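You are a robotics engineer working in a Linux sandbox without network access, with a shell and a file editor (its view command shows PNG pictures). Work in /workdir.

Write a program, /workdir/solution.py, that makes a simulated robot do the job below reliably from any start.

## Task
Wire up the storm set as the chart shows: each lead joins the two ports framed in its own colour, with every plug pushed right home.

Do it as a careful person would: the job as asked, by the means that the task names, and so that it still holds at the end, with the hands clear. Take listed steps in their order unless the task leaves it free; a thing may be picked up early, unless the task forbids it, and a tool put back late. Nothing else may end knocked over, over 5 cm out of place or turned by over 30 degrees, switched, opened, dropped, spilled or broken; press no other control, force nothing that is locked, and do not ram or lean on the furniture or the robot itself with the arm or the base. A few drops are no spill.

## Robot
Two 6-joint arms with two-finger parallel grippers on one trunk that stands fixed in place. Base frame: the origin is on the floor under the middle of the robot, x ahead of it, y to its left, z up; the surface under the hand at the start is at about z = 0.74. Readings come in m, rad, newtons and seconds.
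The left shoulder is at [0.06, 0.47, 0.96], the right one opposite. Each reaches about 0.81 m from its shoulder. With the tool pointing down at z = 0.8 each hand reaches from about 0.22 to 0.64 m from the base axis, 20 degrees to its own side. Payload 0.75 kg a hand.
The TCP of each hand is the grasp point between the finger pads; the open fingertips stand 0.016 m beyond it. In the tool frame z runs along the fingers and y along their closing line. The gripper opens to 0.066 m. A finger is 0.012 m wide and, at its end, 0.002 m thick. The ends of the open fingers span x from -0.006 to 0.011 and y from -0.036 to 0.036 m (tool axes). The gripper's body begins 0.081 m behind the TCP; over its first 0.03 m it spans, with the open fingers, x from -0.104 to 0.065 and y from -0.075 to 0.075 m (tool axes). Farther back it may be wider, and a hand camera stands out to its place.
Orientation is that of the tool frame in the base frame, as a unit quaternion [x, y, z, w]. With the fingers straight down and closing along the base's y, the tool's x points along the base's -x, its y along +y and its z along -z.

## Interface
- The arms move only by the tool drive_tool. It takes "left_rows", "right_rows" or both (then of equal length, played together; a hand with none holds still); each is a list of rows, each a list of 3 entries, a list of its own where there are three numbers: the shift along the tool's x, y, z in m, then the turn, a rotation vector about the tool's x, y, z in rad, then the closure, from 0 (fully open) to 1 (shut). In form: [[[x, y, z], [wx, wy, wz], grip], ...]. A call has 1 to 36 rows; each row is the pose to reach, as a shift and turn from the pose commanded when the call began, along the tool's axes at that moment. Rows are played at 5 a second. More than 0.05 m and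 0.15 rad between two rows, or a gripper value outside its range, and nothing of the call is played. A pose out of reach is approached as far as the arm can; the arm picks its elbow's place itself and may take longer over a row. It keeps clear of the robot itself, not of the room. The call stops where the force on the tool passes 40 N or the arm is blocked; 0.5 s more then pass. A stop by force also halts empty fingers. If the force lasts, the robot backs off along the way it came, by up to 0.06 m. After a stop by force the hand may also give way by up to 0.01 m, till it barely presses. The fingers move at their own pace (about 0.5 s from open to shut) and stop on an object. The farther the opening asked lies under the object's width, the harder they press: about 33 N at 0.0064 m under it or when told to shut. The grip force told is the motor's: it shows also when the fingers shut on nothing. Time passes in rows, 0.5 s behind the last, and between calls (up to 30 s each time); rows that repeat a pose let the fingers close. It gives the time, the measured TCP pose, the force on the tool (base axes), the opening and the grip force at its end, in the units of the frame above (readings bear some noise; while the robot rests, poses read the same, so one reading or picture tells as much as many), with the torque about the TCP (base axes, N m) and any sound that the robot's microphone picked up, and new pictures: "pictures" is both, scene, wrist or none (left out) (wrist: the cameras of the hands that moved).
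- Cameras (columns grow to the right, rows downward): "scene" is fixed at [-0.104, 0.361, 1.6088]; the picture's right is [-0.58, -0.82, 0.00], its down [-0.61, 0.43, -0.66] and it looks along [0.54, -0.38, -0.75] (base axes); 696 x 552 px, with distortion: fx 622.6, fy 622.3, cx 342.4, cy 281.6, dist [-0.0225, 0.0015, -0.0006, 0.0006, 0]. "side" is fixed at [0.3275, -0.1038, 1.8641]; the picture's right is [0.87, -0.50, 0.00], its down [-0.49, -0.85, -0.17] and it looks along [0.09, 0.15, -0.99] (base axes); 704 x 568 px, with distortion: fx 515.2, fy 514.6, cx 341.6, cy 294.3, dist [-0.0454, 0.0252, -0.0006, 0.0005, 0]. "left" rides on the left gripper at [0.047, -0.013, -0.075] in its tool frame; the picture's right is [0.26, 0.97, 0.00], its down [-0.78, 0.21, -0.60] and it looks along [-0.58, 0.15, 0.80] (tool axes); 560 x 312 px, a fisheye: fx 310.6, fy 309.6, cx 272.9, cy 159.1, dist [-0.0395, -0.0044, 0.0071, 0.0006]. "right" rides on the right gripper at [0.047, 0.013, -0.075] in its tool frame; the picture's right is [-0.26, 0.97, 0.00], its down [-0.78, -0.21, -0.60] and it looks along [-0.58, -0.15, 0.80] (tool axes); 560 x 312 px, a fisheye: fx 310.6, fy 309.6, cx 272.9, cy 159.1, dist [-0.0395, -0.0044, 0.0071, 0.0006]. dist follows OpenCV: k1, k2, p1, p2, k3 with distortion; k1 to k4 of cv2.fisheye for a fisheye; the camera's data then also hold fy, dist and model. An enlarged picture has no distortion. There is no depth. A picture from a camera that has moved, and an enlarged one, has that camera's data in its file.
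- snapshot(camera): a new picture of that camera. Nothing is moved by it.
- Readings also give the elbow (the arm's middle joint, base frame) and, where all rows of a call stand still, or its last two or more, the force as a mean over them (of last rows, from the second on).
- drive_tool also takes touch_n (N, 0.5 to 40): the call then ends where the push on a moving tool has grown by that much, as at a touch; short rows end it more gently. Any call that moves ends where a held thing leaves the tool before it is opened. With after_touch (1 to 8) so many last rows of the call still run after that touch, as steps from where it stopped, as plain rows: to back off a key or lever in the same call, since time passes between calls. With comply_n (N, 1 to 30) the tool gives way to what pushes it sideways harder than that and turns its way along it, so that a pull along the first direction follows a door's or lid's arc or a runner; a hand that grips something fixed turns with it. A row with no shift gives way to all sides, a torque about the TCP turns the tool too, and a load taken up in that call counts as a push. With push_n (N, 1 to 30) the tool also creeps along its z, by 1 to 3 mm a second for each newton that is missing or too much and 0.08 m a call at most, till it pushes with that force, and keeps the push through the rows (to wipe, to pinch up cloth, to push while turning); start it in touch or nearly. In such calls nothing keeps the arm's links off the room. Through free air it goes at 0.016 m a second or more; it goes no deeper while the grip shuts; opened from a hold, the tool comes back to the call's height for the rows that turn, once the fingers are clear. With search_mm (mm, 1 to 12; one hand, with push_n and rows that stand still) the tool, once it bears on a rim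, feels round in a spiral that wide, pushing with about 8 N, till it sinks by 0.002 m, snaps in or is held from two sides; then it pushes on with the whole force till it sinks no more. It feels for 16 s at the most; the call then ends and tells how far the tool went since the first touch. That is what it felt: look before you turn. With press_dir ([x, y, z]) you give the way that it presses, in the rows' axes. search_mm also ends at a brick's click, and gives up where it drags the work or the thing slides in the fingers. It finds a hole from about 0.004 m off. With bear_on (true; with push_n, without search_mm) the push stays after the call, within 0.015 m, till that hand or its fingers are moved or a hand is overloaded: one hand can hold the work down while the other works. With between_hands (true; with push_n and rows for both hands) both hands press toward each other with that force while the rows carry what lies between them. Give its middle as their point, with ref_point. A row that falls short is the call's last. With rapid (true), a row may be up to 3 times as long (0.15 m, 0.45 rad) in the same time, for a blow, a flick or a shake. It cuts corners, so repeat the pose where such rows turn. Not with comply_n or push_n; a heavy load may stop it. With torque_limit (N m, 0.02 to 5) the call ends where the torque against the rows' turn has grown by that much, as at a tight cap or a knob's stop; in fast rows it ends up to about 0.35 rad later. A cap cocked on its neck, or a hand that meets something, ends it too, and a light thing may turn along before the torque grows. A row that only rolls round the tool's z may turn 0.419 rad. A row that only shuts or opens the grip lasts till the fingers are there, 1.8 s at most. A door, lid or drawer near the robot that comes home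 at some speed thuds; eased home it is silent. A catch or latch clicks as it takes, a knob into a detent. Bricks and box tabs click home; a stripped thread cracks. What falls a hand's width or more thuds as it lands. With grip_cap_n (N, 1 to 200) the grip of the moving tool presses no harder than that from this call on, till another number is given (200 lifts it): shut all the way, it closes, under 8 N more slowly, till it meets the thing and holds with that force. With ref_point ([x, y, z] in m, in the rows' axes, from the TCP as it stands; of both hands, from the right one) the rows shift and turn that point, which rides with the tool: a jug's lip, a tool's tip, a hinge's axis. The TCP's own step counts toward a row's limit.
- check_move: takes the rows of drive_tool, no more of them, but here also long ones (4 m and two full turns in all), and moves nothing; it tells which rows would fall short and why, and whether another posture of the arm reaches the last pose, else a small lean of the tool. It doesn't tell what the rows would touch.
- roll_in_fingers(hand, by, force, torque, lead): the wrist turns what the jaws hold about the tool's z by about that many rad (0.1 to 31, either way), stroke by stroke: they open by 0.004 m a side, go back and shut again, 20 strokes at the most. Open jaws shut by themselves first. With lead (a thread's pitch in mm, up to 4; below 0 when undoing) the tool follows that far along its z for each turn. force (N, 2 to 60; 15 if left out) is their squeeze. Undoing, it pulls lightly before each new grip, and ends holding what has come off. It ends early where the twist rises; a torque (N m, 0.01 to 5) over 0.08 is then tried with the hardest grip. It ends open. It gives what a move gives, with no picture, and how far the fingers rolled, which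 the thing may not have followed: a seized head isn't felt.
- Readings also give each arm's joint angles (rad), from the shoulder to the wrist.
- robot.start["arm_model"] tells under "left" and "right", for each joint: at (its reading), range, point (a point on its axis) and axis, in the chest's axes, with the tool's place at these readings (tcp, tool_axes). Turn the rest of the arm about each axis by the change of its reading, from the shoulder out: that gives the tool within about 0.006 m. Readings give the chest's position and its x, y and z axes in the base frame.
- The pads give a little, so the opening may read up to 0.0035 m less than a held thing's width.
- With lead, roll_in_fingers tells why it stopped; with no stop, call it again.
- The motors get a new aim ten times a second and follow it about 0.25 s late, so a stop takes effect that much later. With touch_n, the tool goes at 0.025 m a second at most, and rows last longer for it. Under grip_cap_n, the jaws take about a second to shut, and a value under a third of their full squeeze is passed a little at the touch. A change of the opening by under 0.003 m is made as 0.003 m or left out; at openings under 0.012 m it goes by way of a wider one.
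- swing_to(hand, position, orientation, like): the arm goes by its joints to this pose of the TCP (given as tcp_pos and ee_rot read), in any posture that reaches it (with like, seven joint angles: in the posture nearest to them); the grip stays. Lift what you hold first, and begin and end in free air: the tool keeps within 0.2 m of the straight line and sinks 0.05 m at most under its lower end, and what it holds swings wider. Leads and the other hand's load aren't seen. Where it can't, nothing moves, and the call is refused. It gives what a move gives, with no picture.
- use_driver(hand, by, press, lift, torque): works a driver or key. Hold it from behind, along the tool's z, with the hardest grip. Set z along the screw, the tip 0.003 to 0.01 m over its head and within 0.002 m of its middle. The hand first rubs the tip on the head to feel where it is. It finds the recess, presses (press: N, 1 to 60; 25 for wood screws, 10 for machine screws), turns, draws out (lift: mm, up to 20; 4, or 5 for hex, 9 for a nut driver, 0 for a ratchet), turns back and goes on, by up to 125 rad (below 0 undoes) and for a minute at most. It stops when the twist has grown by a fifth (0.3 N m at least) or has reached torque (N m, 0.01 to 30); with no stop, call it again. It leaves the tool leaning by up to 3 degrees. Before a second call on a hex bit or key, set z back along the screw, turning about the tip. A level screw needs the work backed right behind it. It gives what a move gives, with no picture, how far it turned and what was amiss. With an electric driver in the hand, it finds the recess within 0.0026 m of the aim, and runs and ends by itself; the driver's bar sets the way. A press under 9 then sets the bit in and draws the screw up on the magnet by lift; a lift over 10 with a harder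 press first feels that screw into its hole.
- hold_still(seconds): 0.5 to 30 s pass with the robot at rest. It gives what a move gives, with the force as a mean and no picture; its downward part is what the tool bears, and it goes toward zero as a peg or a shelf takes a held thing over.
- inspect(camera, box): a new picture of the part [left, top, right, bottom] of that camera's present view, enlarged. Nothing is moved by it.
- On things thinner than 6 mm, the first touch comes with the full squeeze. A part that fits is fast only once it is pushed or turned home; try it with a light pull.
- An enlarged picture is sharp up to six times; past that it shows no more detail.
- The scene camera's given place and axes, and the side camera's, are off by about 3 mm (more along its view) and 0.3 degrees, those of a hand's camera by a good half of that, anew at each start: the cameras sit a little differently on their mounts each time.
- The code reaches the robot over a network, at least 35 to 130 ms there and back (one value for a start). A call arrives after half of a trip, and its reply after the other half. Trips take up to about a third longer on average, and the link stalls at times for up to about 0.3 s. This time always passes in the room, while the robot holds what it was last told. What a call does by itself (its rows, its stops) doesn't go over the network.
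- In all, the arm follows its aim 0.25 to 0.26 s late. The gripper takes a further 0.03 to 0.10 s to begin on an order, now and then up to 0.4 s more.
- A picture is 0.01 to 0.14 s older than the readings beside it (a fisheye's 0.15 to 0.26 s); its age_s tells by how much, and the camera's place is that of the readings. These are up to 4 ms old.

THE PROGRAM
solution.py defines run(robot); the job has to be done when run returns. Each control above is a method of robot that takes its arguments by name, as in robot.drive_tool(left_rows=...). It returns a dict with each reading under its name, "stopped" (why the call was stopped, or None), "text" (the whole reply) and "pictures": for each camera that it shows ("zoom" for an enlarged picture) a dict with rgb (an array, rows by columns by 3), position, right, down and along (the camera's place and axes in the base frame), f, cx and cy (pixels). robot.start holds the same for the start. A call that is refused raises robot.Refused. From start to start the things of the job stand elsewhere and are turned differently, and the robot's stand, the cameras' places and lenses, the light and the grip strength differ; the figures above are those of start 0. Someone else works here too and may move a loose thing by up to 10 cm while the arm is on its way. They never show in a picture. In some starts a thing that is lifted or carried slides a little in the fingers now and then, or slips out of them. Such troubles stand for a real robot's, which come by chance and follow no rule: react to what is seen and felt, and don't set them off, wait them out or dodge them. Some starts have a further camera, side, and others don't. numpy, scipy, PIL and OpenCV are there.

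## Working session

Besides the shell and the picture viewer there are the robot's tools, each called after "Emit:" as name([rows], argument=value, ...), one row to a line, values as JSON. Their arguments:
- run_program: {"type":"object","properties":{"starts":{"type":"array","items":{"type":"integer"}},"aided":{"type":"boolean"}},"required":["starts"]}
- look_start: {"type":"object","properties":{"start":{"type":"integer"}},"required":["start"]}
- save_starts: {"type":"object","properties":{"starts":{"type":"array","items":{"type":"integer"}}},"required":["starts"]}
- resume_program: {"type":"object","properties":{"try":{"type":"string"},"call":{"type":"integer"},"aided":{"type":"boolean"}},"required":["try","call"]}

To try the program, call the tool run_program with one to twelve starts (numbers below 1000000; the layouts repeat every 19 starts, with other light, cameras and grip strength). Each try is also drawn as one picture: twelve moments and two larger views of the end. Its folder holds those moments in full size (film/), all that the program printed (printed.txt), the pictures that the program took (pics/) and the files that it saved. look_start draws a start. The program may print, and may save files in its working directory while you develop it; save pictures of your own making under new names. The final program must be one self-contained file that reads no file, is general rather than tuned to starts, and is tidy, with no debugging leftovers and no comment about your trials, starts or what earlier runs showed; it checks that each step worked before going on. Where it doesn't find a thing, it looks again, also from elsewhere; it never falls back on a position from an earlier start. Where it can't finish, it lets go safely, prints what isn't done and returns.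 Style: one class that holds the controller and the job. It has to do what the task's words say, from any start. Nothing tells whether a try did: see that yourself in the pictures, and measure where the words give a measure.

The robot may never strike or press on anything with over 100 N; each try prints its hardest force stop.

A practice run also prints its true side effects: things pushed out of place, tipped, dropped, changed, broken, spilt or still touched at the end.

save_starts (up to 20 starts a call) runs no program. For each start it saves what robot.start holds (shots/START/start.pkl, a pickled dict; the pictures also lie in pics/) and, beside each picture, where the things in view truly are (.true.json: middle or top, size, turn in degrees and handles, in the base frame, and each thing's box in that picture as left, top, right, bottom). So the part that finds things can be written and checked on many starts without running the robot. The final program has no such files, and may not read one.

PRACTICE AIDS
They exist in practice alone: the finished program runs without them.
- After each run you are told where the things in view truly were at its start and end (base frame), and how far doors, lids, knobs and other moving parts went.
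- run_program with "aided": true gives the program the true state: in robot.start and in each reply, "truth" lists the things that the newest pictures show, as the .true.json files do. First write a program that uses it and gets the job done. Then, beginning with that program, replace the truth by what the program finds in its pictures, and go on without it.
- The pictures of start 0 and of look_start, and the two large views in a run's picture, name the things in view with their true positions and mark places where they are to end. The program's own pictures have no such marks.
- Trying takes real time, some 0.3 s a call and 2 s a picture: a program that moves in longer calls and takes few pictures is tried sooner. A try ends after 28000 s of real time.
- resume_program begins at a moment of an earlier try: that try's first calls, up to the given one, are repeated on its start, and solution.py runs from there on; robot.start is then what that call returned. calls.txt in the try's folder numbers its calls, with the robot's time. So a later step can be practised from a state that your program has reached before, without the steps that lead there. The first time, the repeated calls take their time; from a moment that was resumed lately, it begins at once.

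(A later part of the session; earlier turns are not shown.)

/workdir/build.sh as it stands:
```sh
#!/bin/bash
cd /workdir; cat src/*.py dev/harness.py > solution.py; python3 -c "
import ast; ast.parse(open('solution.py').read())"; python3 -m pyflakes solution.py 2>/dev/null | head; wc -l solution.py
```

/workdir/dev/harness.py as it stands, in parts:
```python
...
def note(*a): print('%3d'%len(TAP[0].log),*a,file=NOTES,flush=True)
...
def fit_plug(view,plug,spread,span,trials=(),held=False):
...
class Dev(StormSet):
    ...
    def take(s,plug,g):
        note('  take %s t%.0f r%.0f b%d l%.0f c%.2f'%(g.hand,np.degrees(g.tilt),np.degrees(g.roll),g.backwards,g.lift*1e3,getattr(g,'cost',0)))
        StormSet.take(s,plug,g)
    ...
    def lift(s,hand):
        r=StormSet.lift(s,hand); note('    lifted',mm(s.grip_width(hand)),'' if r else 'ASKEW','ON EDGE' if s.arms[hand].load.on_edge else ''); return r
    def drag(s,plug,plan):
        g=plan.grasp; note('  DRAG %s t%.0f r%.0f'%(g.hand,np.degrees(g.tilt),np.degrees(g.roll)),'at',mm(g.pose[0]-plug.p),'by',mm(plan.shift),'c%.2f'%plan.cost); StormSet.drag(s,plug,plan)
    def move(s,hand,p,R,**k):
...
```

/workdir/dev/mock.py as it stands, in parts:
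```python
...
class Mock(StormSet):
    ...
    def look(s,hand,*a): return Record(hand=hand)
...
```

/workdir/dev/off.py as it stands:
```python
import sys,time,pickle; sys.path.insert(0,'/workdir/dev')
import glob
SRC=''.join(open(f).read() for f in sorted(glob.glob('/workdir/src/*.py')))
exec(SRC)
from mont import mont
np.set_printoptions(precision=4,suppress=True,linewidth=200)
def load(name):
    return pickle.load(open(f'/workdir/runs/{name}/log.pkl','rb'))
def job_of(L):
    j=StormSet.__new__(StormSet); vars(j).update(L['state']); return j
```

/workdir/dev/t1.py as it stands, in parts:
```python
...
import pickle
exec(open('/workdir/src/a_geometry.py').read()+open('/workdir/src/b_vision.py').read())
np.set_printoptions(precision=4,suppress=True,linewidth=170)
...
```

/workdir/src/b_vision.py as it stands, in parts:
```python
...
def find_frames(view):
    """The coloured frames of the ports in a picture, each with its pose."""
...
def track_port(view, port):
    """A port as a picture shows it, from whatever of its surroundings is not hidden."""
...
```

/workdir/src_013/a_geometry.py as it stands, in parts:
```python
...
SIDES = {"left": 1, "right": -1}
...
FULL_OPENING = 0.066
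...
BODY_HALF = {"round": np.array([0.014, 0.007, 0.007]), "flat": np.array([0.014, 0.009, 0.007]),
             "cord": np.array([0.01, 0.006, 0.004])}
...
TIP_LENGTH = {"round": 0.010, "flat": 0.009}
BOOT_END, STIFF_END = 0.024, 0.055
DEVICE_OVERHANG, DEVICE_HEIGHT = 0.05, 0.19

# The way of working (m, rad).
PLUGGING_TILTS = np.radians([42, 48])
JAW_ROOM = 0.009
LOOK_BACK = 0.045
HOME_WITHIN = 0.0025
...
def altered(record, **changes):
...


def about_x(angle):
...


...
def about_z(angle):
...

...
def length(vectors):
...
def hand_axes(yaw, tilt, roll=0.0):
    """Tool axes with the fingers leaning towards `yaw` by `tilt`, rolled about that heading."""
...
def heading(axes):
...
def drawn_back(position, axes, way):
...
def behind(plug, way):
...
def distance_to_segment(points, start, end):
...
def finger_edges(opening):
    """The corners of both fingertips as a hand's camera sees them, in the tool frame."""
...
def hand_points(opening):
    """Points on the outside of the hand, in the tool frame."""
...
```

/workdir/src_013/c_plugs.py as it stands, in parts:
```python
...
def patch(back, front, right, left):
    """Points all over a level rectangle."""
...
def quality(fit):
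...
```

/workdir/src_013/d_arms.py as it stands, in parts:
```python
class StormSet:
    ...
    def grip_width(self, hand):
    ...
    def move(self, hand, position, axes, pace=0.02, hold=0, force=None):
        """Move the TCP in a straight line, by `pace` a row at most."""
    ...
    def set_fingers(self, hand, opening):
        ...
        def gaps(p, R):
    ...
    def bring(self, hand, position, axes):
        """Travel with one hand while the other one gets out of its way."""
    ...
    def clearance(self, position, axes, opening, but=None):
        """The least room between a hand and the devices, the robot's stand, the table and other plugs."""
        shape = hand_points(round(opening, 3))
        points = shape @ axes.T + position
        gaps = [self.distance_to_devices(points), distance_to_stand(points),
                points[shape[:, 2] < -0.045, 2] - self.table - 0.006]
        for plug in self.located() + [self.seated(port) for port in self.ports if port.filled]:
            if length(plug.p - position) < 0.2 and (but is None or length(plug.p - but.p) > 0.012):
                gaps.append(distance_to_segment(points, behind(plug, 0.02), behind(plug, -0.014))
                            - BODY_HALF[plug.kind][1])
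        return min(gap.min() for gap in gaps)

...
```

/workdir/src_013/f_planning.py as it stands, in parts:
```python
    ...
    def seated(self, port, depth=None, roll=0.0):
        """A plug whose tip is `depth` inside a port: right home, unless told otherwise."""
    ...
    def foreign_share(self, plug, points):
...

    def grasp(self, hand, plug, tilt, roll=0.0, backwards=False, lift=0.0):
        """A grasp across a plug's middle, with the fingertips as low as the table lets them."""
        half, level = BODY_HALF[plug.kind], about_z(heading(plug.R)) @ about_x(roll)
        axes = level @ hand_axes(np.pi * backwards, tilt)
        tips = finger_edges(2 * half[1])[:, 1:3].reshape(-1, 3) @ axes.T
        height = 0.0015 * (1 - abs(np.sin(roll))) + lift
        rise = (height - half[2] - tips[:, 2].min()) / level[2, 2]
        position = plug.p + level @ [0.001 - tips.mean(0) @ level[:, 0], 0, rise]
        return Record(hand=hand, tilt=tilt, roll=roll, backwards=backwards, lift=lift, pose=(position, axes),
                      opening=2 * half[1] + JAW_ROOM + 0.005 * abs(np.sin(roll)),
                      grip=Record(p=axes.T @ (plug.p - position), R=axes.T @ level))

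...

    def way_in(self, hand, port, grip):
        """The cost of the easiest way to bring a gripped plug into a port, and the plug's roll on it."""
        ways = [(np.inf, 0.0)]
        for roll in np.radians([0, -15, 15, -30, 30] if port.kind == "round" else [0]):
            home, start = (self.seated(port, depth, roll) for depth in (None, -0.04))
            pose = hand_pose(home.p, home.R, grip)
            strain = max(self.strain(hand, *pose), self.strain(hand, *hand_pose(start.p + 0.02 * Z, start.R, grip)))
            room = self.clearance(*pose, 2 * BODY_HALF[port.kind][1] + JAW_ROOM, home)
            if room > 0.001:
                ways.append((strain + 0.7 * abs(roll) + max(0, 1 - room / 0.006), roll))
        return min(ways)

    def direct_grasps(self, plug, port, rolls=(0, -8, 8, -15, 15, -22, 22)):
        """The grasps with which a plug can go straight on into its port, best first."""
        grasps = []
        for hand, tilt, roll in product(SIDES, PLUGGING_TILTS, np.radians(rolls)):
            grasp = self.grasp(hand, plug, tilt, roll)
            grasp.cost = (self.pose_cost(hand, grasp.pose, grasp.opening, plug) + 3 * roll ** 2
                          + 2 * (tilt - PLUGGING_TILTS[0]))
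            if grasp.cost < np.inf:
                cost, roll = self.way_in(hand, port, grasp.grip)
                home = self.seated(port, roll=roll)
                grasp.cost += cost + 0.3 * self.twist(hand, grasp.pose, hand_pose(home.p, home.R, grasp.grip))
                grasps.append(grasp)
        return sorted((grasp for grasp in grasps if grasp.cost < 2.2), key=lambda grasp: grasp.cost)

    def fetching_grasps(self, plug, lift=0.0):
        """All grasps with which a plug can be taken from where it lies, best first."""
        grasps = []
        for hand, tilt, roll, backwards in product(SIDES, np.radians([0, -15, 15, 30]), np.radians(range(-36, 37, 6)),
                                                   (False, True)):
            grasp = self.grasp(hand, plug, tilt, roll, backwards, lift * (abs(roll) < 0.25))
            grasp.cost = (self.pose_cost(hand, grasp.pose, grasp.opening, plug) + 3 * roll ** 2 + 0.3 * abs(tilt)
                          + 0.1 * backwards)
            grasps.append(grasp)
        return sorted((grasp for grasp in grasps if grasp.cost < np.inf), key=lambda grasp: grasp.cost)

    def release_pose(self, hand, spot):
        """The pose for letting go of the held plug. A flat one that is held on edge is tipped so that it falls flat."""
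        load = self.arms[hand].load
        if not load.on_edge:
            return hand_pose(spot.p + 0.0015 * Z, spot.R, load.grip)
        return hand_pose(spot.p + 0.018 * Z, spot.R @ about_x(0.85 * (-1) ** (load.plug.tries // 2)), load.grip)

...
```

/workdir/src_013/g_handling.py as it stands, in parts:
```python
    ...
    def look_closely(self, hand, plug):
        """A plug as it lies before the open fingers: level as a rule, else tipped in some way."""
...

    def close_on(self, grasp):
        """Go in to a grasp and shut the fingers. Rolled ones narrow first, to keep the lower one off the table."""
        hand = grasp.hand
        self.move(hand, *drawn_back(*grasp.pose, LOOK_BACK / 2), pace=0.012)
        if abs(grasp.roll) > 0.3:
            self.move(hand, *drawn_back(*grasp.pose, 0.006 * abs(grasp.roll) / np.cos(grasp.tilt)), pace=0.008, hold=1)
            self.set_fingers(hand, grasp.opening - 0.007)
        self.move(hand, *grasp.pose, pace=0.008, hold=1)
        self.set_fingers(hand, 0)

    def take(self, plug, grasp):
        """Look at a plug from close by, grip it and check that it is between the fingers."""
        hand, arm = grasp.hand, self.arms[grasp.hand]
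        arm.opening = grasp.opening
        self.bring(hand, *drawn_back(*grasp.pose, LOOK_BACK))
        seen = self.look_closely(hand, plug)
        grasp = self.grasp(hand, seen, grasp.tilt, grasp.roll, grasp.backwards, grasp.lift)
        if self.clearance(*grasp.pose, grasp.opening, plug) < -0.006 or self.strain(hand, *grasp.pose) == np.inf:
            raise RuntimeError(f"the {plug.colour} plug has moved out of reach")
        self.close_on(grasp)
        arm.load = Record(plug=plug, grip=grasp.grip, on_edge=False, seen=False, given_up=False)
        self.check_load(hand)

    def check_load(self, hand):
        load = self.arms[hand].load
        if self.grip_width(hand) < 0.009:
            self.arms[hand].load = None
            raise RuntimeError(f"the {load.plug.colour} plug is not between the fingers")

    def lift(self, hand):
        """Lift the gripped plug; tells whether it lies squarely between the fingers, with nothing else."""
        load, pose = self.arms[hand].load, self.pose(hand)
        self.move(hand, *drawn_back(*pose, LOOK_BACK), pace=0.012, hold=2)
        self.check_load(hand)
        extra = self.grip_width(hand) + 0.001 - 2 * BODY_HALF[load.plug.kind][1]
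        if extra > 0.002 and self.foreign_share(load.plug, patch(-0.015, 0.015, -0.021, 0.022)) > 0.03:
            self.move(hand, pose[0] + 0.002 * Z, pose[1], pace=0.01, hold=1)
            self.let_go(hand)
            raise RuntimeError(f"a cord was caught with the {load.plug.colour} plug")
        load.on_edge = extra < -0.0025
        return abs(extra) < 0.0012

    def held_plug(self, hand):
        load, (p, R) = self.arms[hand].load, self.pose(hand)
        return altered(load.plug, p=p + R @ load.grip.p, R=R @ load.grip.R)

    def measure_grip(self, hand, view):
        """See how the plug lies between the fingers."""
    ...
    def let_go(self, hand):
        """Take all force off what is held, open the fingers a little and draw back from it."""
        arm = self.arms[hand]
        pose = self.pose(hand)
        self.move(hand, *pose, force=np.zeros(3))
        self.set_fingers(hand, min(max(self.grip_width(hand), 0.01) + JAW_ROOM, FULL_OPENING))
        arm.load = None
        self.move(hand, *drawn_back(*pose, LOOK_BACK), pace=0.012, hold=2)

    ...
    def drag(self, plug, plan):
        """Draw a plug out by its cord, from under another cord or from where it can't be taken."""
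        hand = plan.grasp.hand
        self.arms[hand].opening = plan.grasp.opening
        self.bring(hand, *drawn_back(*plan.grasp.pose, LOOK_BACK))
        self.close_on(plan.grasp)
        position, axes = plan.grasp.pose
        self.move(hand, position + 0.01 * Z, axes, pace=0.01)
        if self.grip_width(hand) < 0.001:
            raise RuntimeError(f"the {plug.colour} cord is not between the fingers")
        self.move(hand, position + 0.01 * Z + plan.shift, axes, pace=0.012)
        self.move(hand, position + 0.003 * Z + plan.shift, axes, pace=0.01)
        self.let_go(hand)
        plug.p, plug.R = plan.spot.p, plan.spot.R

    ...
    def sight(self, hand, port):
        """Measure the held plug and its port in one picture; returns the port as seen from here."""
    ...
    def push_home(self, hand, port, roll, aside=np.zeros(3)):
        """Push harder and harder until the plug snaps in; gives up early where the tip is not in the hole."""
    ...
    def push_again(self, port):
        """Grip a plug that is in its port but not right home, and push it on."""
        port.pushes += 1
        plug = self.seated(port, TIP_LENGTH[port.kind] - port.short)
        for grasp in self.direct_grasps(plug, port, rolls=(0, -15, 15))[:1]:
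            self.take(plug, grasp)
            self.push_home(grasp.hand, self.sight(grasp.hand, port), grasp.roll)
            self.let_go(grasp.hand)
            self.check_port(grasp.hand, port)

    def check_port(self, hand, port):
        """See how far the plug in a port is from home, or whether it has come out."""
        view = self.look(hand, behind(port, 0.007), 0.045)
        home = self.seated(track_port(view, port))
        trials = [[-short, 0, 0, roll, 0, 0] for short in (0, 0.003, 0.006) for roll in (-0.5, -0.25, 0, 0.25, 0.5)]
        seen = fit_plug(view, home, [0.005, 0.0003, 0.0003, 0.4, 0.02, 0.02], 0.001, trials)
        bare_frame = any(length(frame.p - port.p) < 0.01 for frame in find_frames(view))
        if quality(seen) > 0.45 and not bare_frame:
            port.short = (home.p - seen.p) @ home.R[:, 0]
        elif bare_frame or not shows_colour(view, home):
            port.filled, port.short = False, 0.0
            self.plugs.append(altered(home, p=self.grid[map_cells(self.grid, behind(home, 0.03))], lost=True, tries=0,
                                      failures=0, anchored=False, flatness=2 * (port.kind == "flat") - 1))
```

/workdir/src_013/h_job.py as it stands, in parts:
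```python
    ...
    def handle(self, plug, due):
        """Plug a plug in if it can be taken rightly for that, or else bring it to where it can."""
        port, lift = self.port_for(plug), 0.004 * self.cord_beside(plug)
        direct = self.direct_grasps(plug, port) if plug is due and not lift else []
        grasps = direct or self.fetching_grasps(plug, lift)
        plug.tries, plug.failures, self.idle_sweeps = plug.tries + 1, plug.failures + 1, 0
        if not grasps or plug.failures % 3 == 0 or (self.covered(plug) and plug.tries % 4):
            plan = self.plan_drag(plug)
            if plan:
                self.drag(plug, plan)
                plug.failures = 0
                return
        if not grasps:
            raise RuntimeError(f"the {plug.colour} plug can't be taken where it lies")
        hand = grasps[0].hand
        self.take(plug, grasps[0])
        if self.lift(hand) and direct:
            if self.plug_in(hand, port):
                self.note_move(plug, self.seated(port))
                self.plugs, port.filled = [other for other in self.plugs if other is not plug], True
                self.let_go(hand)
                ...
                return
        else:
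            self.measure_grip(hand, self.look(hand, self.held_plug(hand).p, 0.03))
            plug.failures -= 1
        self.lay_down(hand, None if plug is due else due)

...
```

View /workdir/v/show.png

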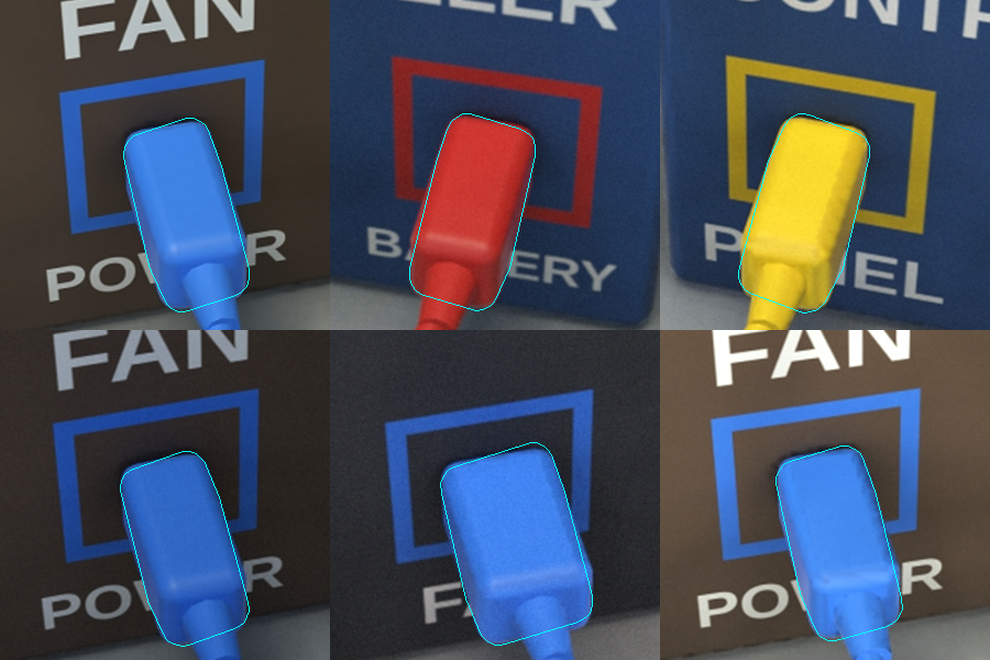

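```bash
cd /workdir && python3 - <<'EOF'
import re
def sub(f,a,b):
    s=open(f).read(); assert s.count(a)==1,(f,a,s.count(a)); open(f,'w').write(s.replace(a,b))
sub('src/a_geometry.py','BOOT_END, STIFF_END = 0.024, 0.055\n','BOOT_END, STIFF_END, NECK_WIDTH = 0.024, 0.055, 0.006\n')
sub('src/a_geometry.py','JAW_ROOM = 0.009\n','ROLL_LIMITS = {"round": 24, "flat": 18, "cord": 24, "neck": 42}\nJAW_ROOM = 0.009\n')
sub('src/a_geometry.py','PLUGGING_TILTS = np.radians([42, 48])','PLUGGING_TILTS = (42, 48)')
sub('src/a_geometry.py','# The way of working (m, rad).','# The way of working (m, degrees).')
# clearance
sub('src/d_arms.py','''                gaps.append(distance_to_segment(points, behind(plug, 0.02), behind(plug, -0.014))
                            - BODY_HALF[plug.kind][1])''','''                rear = behind(plug, 0.035 if plug.anchored else 0.02)
                gaps.append(distance_to_segment(points, rear, behind(plug, -0.014)) - BODY_HALF[plug.kind][1])''')
# planning
s=open('src/f_planning.py').read()
a=s.index('    def grasp(self'); b=s.index('    def way_in(')
s=s[:a]+'''    def grasp(self, hand, plug, tilt, roll=0.0, backwards=False, lift=0.0, by_neck=False):
        """A grasp with the fingertips as low as the table lets them: across a plug's middle, or just behind its body.

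        Only the thin neck can be held by fingers that are rolled far over, as they must be close to the devices.
        """
        half, level = BODY_HALF[plug.kind], about_z(heading(plug.R))
        width, rolled = NECK_WIDTH if by_neck else 2 * half[1], level @ about_x(roll)
        axes = rolled @ hand_axes(np.pi * backwards, tilt)
        tips = finger_edges(width)[:, 1:3].reshape(-1, 3) @ axes.T
        height = 0.0015 * (1 - abs(np.sin(roll)) * (not by_neck)) + lift
        rise = (height - half[2] - tips[:, 2].min()) / rolled[2, 2]
        position = plug.p + rolled @ [0.001 - tips.mean(0) @ level[:, 0], 0, rise]
        lookout = drawn_back(position, axes, LOOK_BACK)
        if by_neck:
            points = (hand_points(width) @ axes.T + position - plug.p) @ level
            position = position - level[:, 0] * (points[points[:, 2] < half[2] + 0.002, 0].max() + half[0] + 0.003)
        return Record(hand=hand, style=(tilt, roll, backwards, lift, by_neck), roll=roll, by_neck=by_neck,
                      pose=(position, axes), lookout=lookout, opening=width + JAW_ROOM + 0.005 * abs(np.sin(roll)),
                      grip=Record(p=axes.T @ (plug.p - position), R=axes.T @ (level if by_neck else rolled)))

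    def pose_cost(self, hand, pose, opening, plug):
        """How awkward it is for a hand to come to a pose at a plug, and to leave it."""
        poses = [drawn_back(*pose, way) for way in (0, LOOK_BACK / 2, LOOK_BACK)]
        strain = max(self.strain(hand, *pose) for pose in poses[::2])
        if strain == np.inf:
            return np.inf
        room = min(self.clearance(*pose, opening, plug) for pose in poses)
        return strain + 2 * max(0, 1 - room / 0.01) ** 2 + (np.inf if room < -0.002 else 0)

'''+s[b:]
a=s.index('    def fetching_grasps('); b=s.index('    def release_pose(')
s=s[:a]+'''    def fetching_grasps(self, plug, lift=0.0):
        """All grasps with which a plug, or a stretch of cord, can be taken from where it lies, best first."""
        grasps, parts = [], [plug.kind]
        if plug.kind != "cord" and self.foreign_share(plug, patch(-0.036, -0.015, -0.012, 0.013)) < 0.05:
            parts.append("neck")
        for part in parts:
            rolls = np.radians(range(-ROLL_LIMITS[part], ROLL_LIMITS[part] + 1, 6))
            for hand, tilt, roll, backwards in product(SIDES, np.radians([0, -15, 15, 30]), rolls, (False, True)):
                grasp = self.grasp(hand, plug, tilt, roll, backwards, lift * (abs(roll) < 0.25), part == "neck")
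                grasp.cost = (self.pose_cost(hand, grasp.pose, grasp.opening, plug) + 0.3 * abs(tilt) + 0.1 * backwards
                              + (0.4 + roll ** 2 if grasp.by_neck else 3 * roll ** 2))
                if grasp.cost < np.inf and self.strain(hand, *grasp.lookout) < np.inf:
                    grasps.append(grasp)
        return sorted(grasps, key=lambda grasp: grasp.cost)

'''+s[b:]
s=s.replace('product(SIDES, PLUGGING_TILTS, np.radians(rolls))','product(SIDES, np.radians(PLUGGING_TILTS), np.radians(rolls))')
s=s.replace('+ 2 * (tilt - PLUGGING_TILTS[0]))','+ 2 * (tilt - np.radians(PLUGGING_TILTS[0])))')
open('src/f_planning.py','w').write(s)
# handling
s=open('src/g_handling.py').read()
a=s.index('    def close_on('); b=s.index('    def held_plug(')
s=s[:a]+'''    def close_on(self, grasp):
        """Go in to a grasp and shut the fingers. Rolled ones narrow first, to keep the lower one off the table."""
        hand = grasp.hand
        self.arms[hand].opening = grasp.opening
        self.move(hand, *drawn_back(*grasp.pose, LOOK_BACK / 2), pace=0.012, hold=int(grasp.by_neck))
        if abs(grasp.roll) > 0.3:
            self.move(hand, *drawn_back(*grasp.pose, 0.006 * abs(grasp.roll)), pace=0.008, hold=1)
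            self.set_fingers(hand, grasp.opening - 0.005)
        self.move(hand, *grasp.pose, pace=0.008, hold=1)
        self.set_fingers(hand, 0)

    def take(self, plug, grasp):
        """Look at a plug from close by, grip it and check that it is between the fingers."""
        hand, arm = grasp.hand, self.arms[grasp.hand]
        arm.opening = max(grasp.opening, 2 * BODY_HALF[plug.kind][1] + JAW_ROOM)
        self.bring(hand, *grasp.lookout)
        grasp = self.grasp(hand, self.look_closely(hand, plug), *grasp.style)
        if self.clearance(*grasp.pose, grasp.opening, plug) < -0.005 or self.strain(hand, *grasp.pose) == np.inf:
            raise RuntimeError(f"the {plug.colour} plug has moved out of reach")
        self.close_on(grasp)
        arm.load = Record(plug=plug, grip=grasp.grip, by_neck=grasp.by_neck, on_edge=False, seen=False, given_up=False)
        self.check_load(hand)

    def check_load(self, hand):
        load = self.arms[hand].load
        if self.grip_width(hand) < (0.001 if load.by_neck else 0.009):
            self.arms[hand].load = None
            raise RuntimeError(f"the {load.plug.colour} plug is not between the fingers")

    def lift(self, hand):
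        """Lift the gripped plug; tells whether it lies squarely between the fingers, with nothing else."""
        load, pose = self.arms[hand].load, self.pose(hand)
        self.move(hand, *drawn_back(*pose, LOOK_BACK), pace=0.012, hold=2)
        self.check_load(hand)
        extra = self.grip_width(hand) + 0.001 - 2 * BODY_HALF[load.plug.kind][1]
        if extra > 0.002 and self.foreign_share(load.plug, patch(-0.015, 0.015, -0.021, 0.022)) > 0.03:
            self.move(hand, pose[0] + 0.002 * Z, pose[1], pace=0.01, hold=1)
            self.let_go(hand)
            raise RuntimeError(f"a cord was caught with the {load.plug.colour} plug")
        load.on_edge = extra < -0.0025 and not load.by_neck
        return abs(extra) < 0.0012

'''+s[b:]
s=s.replace('min(max(self.grip_width(hand), 0.01) + JAW_ROOM, FULL_OPENING)','min(max(self.grip_width(hand), NECK_WIDTH) + JAW_ROOM, FULL_OPENING)')
s=s.replace('self.bring(hand, *drawn_back(*plan.grasp.pose, LOOK_BACK))','self.bring(hand, *plan.grasp.lookout)')
a=s.index('        home = self.seated(track_port(view, port))'); b=s.index('        elif bare_frame or')
s=s[:a]+'''        shown = track_port(view, port)
        home, rolls = self.seated(shown), np.linspace(-0.6, 0.6, 5) if port.kind == "round" else [0]
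        for shorts, yaws in (([0], [0]), ([0.002, 0.005, 0.008], [-0.2, 0, 0.2])):
            guesses = [self.seated(altered(shown, R=shown.R @ about_z(yaw)), TIP_LENGTH[port.kind] - short, roll)
                       for short, yaw, roll in product(shorts, yaws, rolls)]
            seen = max((fit_plug(view, guess, [0.001, 0.0003, 0.0003, 0.3, 0.02, 0.02], 0.001) for guess in guesses),
                       key=quality)
            if quality(seen) > 0.6:
                break
        bare_frame = any(length(frame.p - port.p) < 0.01 for frame in find_frames(view))
        if quality(seen) > 0.6 and not bare_frame:
            port.short = length(((home.p - seen.p) @ home.R) * [1, 1, 0])
'''+s[b:]
open('src/g_handling.py','w').write(s)
sub('src/h_job.py','''            self.measure_grip(hand, self.look(hand, self.held_plug(hand).p, 0.03))
''','''            view = self.look(hand, self.held_plug(hand).p, 0.03)
            if not grasps[0].by_neck:
                self.measure_grip(hand, view)
''')
sub('dev/harness.py',"note('  take %s t%.0f r%.0f b%d l%.0f c%.2f'%(g.hand,np.degrees(g.tilt),np.degrees(g.roll),g.backwards,g.lift*1e3,getattr(g,'cost',0)))","note('  take %s t%.0f r%.0f b%d l%.0f c%.2f'%(g.hand,np.degrees(g.style[0]),np.degrees(g.roll),g.style[2],g.style[3]*1e3,getattr(g,'cost',0)),'NECK' if g.by_neck else '')")
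sub('dev/harness.py',"np.degrees(g.tilt),np.degrees(g.roll)),'at'","np.degrees(g.style[0]),np.degrees(g.roll)),'at'")
sub('dev/harness.py',"'' if r else 'ASKEW',","'' if r or s.arms[hand].load.by_neck else 'ASKEW',")
EOF
cat dev/sum.py; cat dev/mock.py; cat > dev/c9.py <<'EOF'
exec(open('/workdir/dev/off.py').read())
for run in sys.argv[1:]:
    L=load(run); j=job_of(L); n=0; worst=0
    for v in L['views']:
        if v.tag!='check_port': continue
        port=min(j.ports,key=lambda p:length(p.p-v.target[0])); port.filled=True; port.short=-1
        j.look=lambda *a: v
        j.check_port(v.hand,port)
        t=min((t for t in v.truth if t['name'].startswith(port.colour) and 'plug' in t['name']),key=lambda t:length(np.array(t['centre'])-port.p))
        face=round((j.row.p[0]-0.02)/0.05)*0.05+0.02; d=round((face-0.01-t['centre'][0])*1e3); n+=1
        if abs(d)>1 or abs(t['yaw']+90)>5 or not port.filled or not 0<=port.short<0.0018: print(run,v.call,port.colour,port.kind,'true',d,t['yaw'],'filled',port.filled,'short %.1f'%(port.short*1e3))
EOF
(python3 dev/c9.py 013_start{0,1,2,3,4,5} & python3 dev/c9.py 013_start{6,7,10,11,13,17}; wait)
```

```text
import sys,glob,re
for d in sorted(glob.glob('/workdir/runs/%s_start*'%sys.argv[1]),key=lambda d:int(d.split('start')[1])):
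    out=[]
    for l in open(d+'/notes.txt'):
        c,_,t=l.strip().partition(' '); t=t.strip(); w=t.split()
        if not w: continue
        if w[0]=='HANDLE': out.append(' '+w[1]+('/'+w[3] if w[2]=='for' else '')+('C' if 'COVERED' in w else '')+('c' if 'CORD' in w else ''))
        elif w[0]=='lay': out.append('>')
        elif w[0]=='short':
            v=w[2].strip('[]')
            if v=='GONE' or abs(float(v))>1.9 or 'None' in w: out.append('{%s %s %s%s}'%(c,w[1],v,' None' if 'None' in w else ''))
            elif out and not out[-1].endswith(('CHECK','}')): out.append('+')
        elif w[0]=='CHECK': out.append(' CHECK')
        elif w[0]=='search': out.append(' S'+''.join(re.findall("'(..)'",t)))
        elif w[0]=='lifted' and len(w)>2: out.append('(%s %s)'%(c,' '.join(w[1:])))
        elif w[0]=='grip' and w[1]=='False': out.append('g')
        elif w[0] in('DRAG','NOSNAP','AGAIN','STOP','REACH'): out.append('[%s %s]'%(c,w[0]))
        elif w[0]=='HEARD': out.append('[%s %s]'%(c,w[1]))
        elif w[0]=='SETBACK': out.append('[%s %s]'%(c,t[8:].split("['")[0].strip()[:48]))
        elif w[0]=='real': out.append(' | real %s time %s'%(w[1],w[-1]))
    print(d.split('start')[1]+':',''.join(out))
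exec(open('/workdir/dev/off.py').read())
import copy
class Robot:
    class Refused(Exception): pass
    def __init__(s,job): s.job=job; s.cmd={h:job.read_pose(h) for h in SIDES}; s.r=dict(job.reading); s.t=0; s.minstand=1
    def reply(s):
        for h,(p,R) in s.cmd.items():
            side=SIDES[h]; q=inverse(side,p,R); q=q+joint_lag(side,q)[0]; p,R=forward(side,q)
            s.r[h+'_tcp_pos']=p.tolist(); s.r[h+'_ee_rot']=Rotation.from_matrix(R).as_quat().tolist(); s.r[h+'_contact_force']=[0,0,0]
        s.r.update(stopped=None,text='',heard=None,time_s=s.t); return dict(s.r)
    def swing_to(s,hand,position,orientation,like): s.cmd[hand]=(np.array(position),Rotation.from_quat(orientation).as_matrix()); s.t+=1; return s.reply()
    def drive_tool(s,**k):
        for key,rows in k.items():
            h=key[:-5]; p,R=s.cmd[h]
            for a,b,g in rows:
                s.cmd[h]=(p+R@a,R@turn(b)); s.minstand=min(s.minstand,distance_to_stand(hand_points(0.03)@s.cmd[h][1].T+s.cmd[h][0]).min())
            s.r[h+'_gripper_width']=(1-g)*FULL_OPENING if g<1 else s.job.width
        s.t+=0.5+0.2*len(rows); return s.reply()
nm=lambda p:p.colour[0]+p.kind[0]
class Mock(StormSet):
    def follow(s,paths,hold=0,force=None):
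        StormSet.follow(s,paths,hold,force)
        for h,path in paths.items():
            p,R=forward(SIDES[h],path[-1]-s.arms[h].errors[:6]); s.reading[h+'_tcp_pos']=p.tolist(); s.reading[h+'_ee_rot']=Rotation.from_matrix(R).as_quat().tolist(); s.arms[h].bias*=0
    def look(s,hand,*a): return Record(hand=hand)
    def map_table(s,v):
        if hasattr(v,'rgb'): return StormSet.map_table(s,v)
        return [p for p in s.plugs if abs(p.p[1]-s.pose(v.hand)[0][1])<0.15]
    def look_closely(s,hand,plug): s.width=2*BODY_HALF[plug.kind][1]-0.001; return altered(plug,p=np.r_[plug.p[:2],s.table+0.007])
    def measure_grip(s,hand,v): s.arms[hand].load.seen=True
    def sight(s,hand,port): s.arms[hand].load.seen=True; return port
    def push_home(s,*a): s.sounds.append('snap'); s.out.append('IN'); return True
    def check_port(s,*a): pass
    def erase(s,plug): s.labels[(s.labels==COLOURS.index(plug.colour))&(length(s.grid-plug.p)<0.12)]=BARE
    def take(s,plug,g): StormSet.take(s,plug,g); s.out.append('(%s t%.0f r%.0f%s)'%(g.hand[0],np.degrees(g.tilt),np.degrees(g.roll),' lift' if g.lift else '')); s.erase(plug)
    def drag(s,plug,plan): s.width=0.004; s.out.append('DRAG%s'%(plan.shift[:2]*1e3).round()); s.erase(plug); StormSet.drag(s,plug,plan)
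    def lay_down(s,hand,w=None): p=s.arms[hand].load.plug; StormSet.lay_down(s,hand,w); s.out.append('->d%.0f'%(s.distance_to_row(p.p)*1e3))
    def handle(s,plug,due): s.out.append(' '+nm(plug)+('' if plug is due else '/'+nm(due))+'%.0f'%(s.distance_to_devices(plug.p)*1e3)+('C' if s.covered(plug) else '')); StormSet.handle(s,plug,due)
    def find_ports(s): return s.views
for r in sys.argv[1:]:
    L=load(r); j=Mock.__new__(Mock); vars(j).update(L['state']); vars(j).pop('clutter',0); j.plugs=[]; j.spans={}; j.sounds=[]; j.idle_sweeps=0; j.out=[]
    for p in j.ports: p.filled=False; p.short=0; p.pushes=0
    for a in j.arms.values(): a.load=None
    if len(j.ports)<10 or any(p.kind is None for p in j.ports): print(r,'ports',len(j.ports)); continue
    j.views=[j.placed(v) for v in L['views'] if v.tag in('sweep','<listcomp>')][:8]
    j.robot=Robot(j); t=time.time(); j.wire_up(); print(r[4:],'cpu %.0f t%.0f stand %.3f'%(time.time()-t,j.robot.t,j.robot.minstand),''.join(j.out))
013_start3 111 white flat true 3 -91.0 filled True short 3.0
013_start11 513 white round true 125 -151.0 filled False short 0.0
013_start13 324 yellow round true 0 -91.0 filled True short 2.0
013_start17 374 blue flat true 4 -38.0 filled False short 0.0
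013_start17 821 green flat true 2 -78.0 filled True short 4.3
```

```bash
cd /workdir && sed -i "s/np.degrees(g.tilt),np.degrees(g.roll),' lift' if g.lift else '')/np.degrees(g.style[0]),np.degrees(g.roll),' NECK' if g.by_neck else '')/" dev/mock.py && sed -i "s/        elif w\[0\]=='lay': out.append('>')/        elif w[0]=='lay': out.append('>')\n        elif w[0]=='take' and 'NECK' in w: out.append('N')/" dev/sum.py && python3 - <<'EOF'
def sub(f,a,b):
    s=open(f).read(); assert s.count(a)==1,(f,a,s.count(a)); open(f,'w').write(s.replace(a,b))
sub('/workdir/src/g_handling.py','''            self.push_home(grasp.hand, self.sight(grasp.hand, port), grasp.roll)
''','''            if self.push_home(grasp.hand, self.sight(grasp.hand, port), grasp.roll):
                port.short = 0.0
''')
EOF
(python3 dev/mock.py 013_start4 013_start11 & python3 dev/mock.py 013_start17 013_start0; wait)
```

```text
All plugs are home.
start4 cpu 8 t360 stand 0.017  yr21(l t30 r-36 NECK)->d87 yr87(l t42 r0)IN yr112(l t42 r8)IN bf/wf44(l t30 r-18)->d113 wf29(r t0 r-36 NECK)->d127 wf127(r t42 r0)IN gf162(r t42 r8)IN bf113(l t42 r0)IN wr29(r t-15 r36 NECK)->d92 wr92(r t42 r0)IN rr167(l t42 r-8)IN br139(r t42 r-8)IN gr169(r t42 r-8)IN rr166(l t42 r8)IN
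All plugs are home.
start11 cpu 14 t429 stand 0.025  wf26(l t-15 r-30 NECK)->d90 bf21(r t-15 r-36 NECK)->d91 bf91(r t42 r8)IN rr46(l t0 r24)->d89 rr89(l t42 r0)IN gf116(r t42 r8)IN wf90(l t42 r-8)IN wr56(r t-15 r18)->d91 wr91(r t42 r0)IN br26(r t-15 r36 NECK)->d92 br92(r t42 r0)IN gr143(r t42 r-8)IN rr/yr83(l t15 r-6)->d160 yr35(l t-15 r-12)->d88 yr88(l t42 r0)IN yr/rr132(l t0 r0)->d185 rr160(l t42 r8)IN yr185(l t42 r-8)IN
All plugs are home.
start17 cpu 11 t347 stand 0.023  yr101(l t42 r0)IN yr75(l t42 r8)IN rr151(l t42 r8)IN bf/wf58(l t15 r-18)->d162 wf27(l t0 r-36 NECK)->d149 bf162(l t42 r-8)IN wf149(l t42 r0)IN wr73(r t0 r12)->d115 wr115(r t42 r0)IN br41(r t-15 r30 NECK)->d104 br104(r t42 r0)IN gf213(r t42 r8)IN gr163(r t42 r0)IN rr183(l t42 r0)IN
All plugs are home.
start0 cpu 15 t364 stand -0.004  yr48(l t-15 r-24)->d98 yr98(l t42 r0)IN yr42(l t0 r24)->d100 yr100(l t42 r0)IN rr180(l t42 r8)IN rr208(l t42 r0)IN wf/bf95(r t15 r0)->d126 bf29(r t15 r-30 NECK)->d198 wf126(l t42 r-8)IN bf198(l t42 r0)IN gf168(r t42 r0)IN wr40(r t-15 r30 NECK)->d128 wr128(r t42 r8)IN br70(r t42 r15)IN gr153(r t42 r0)IN
```

```bash
cd /workdir && ./build.sh && python3 -c "import ast;ast.parse(open('solution.py').read())"
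```

```text
1653 solution.py
```

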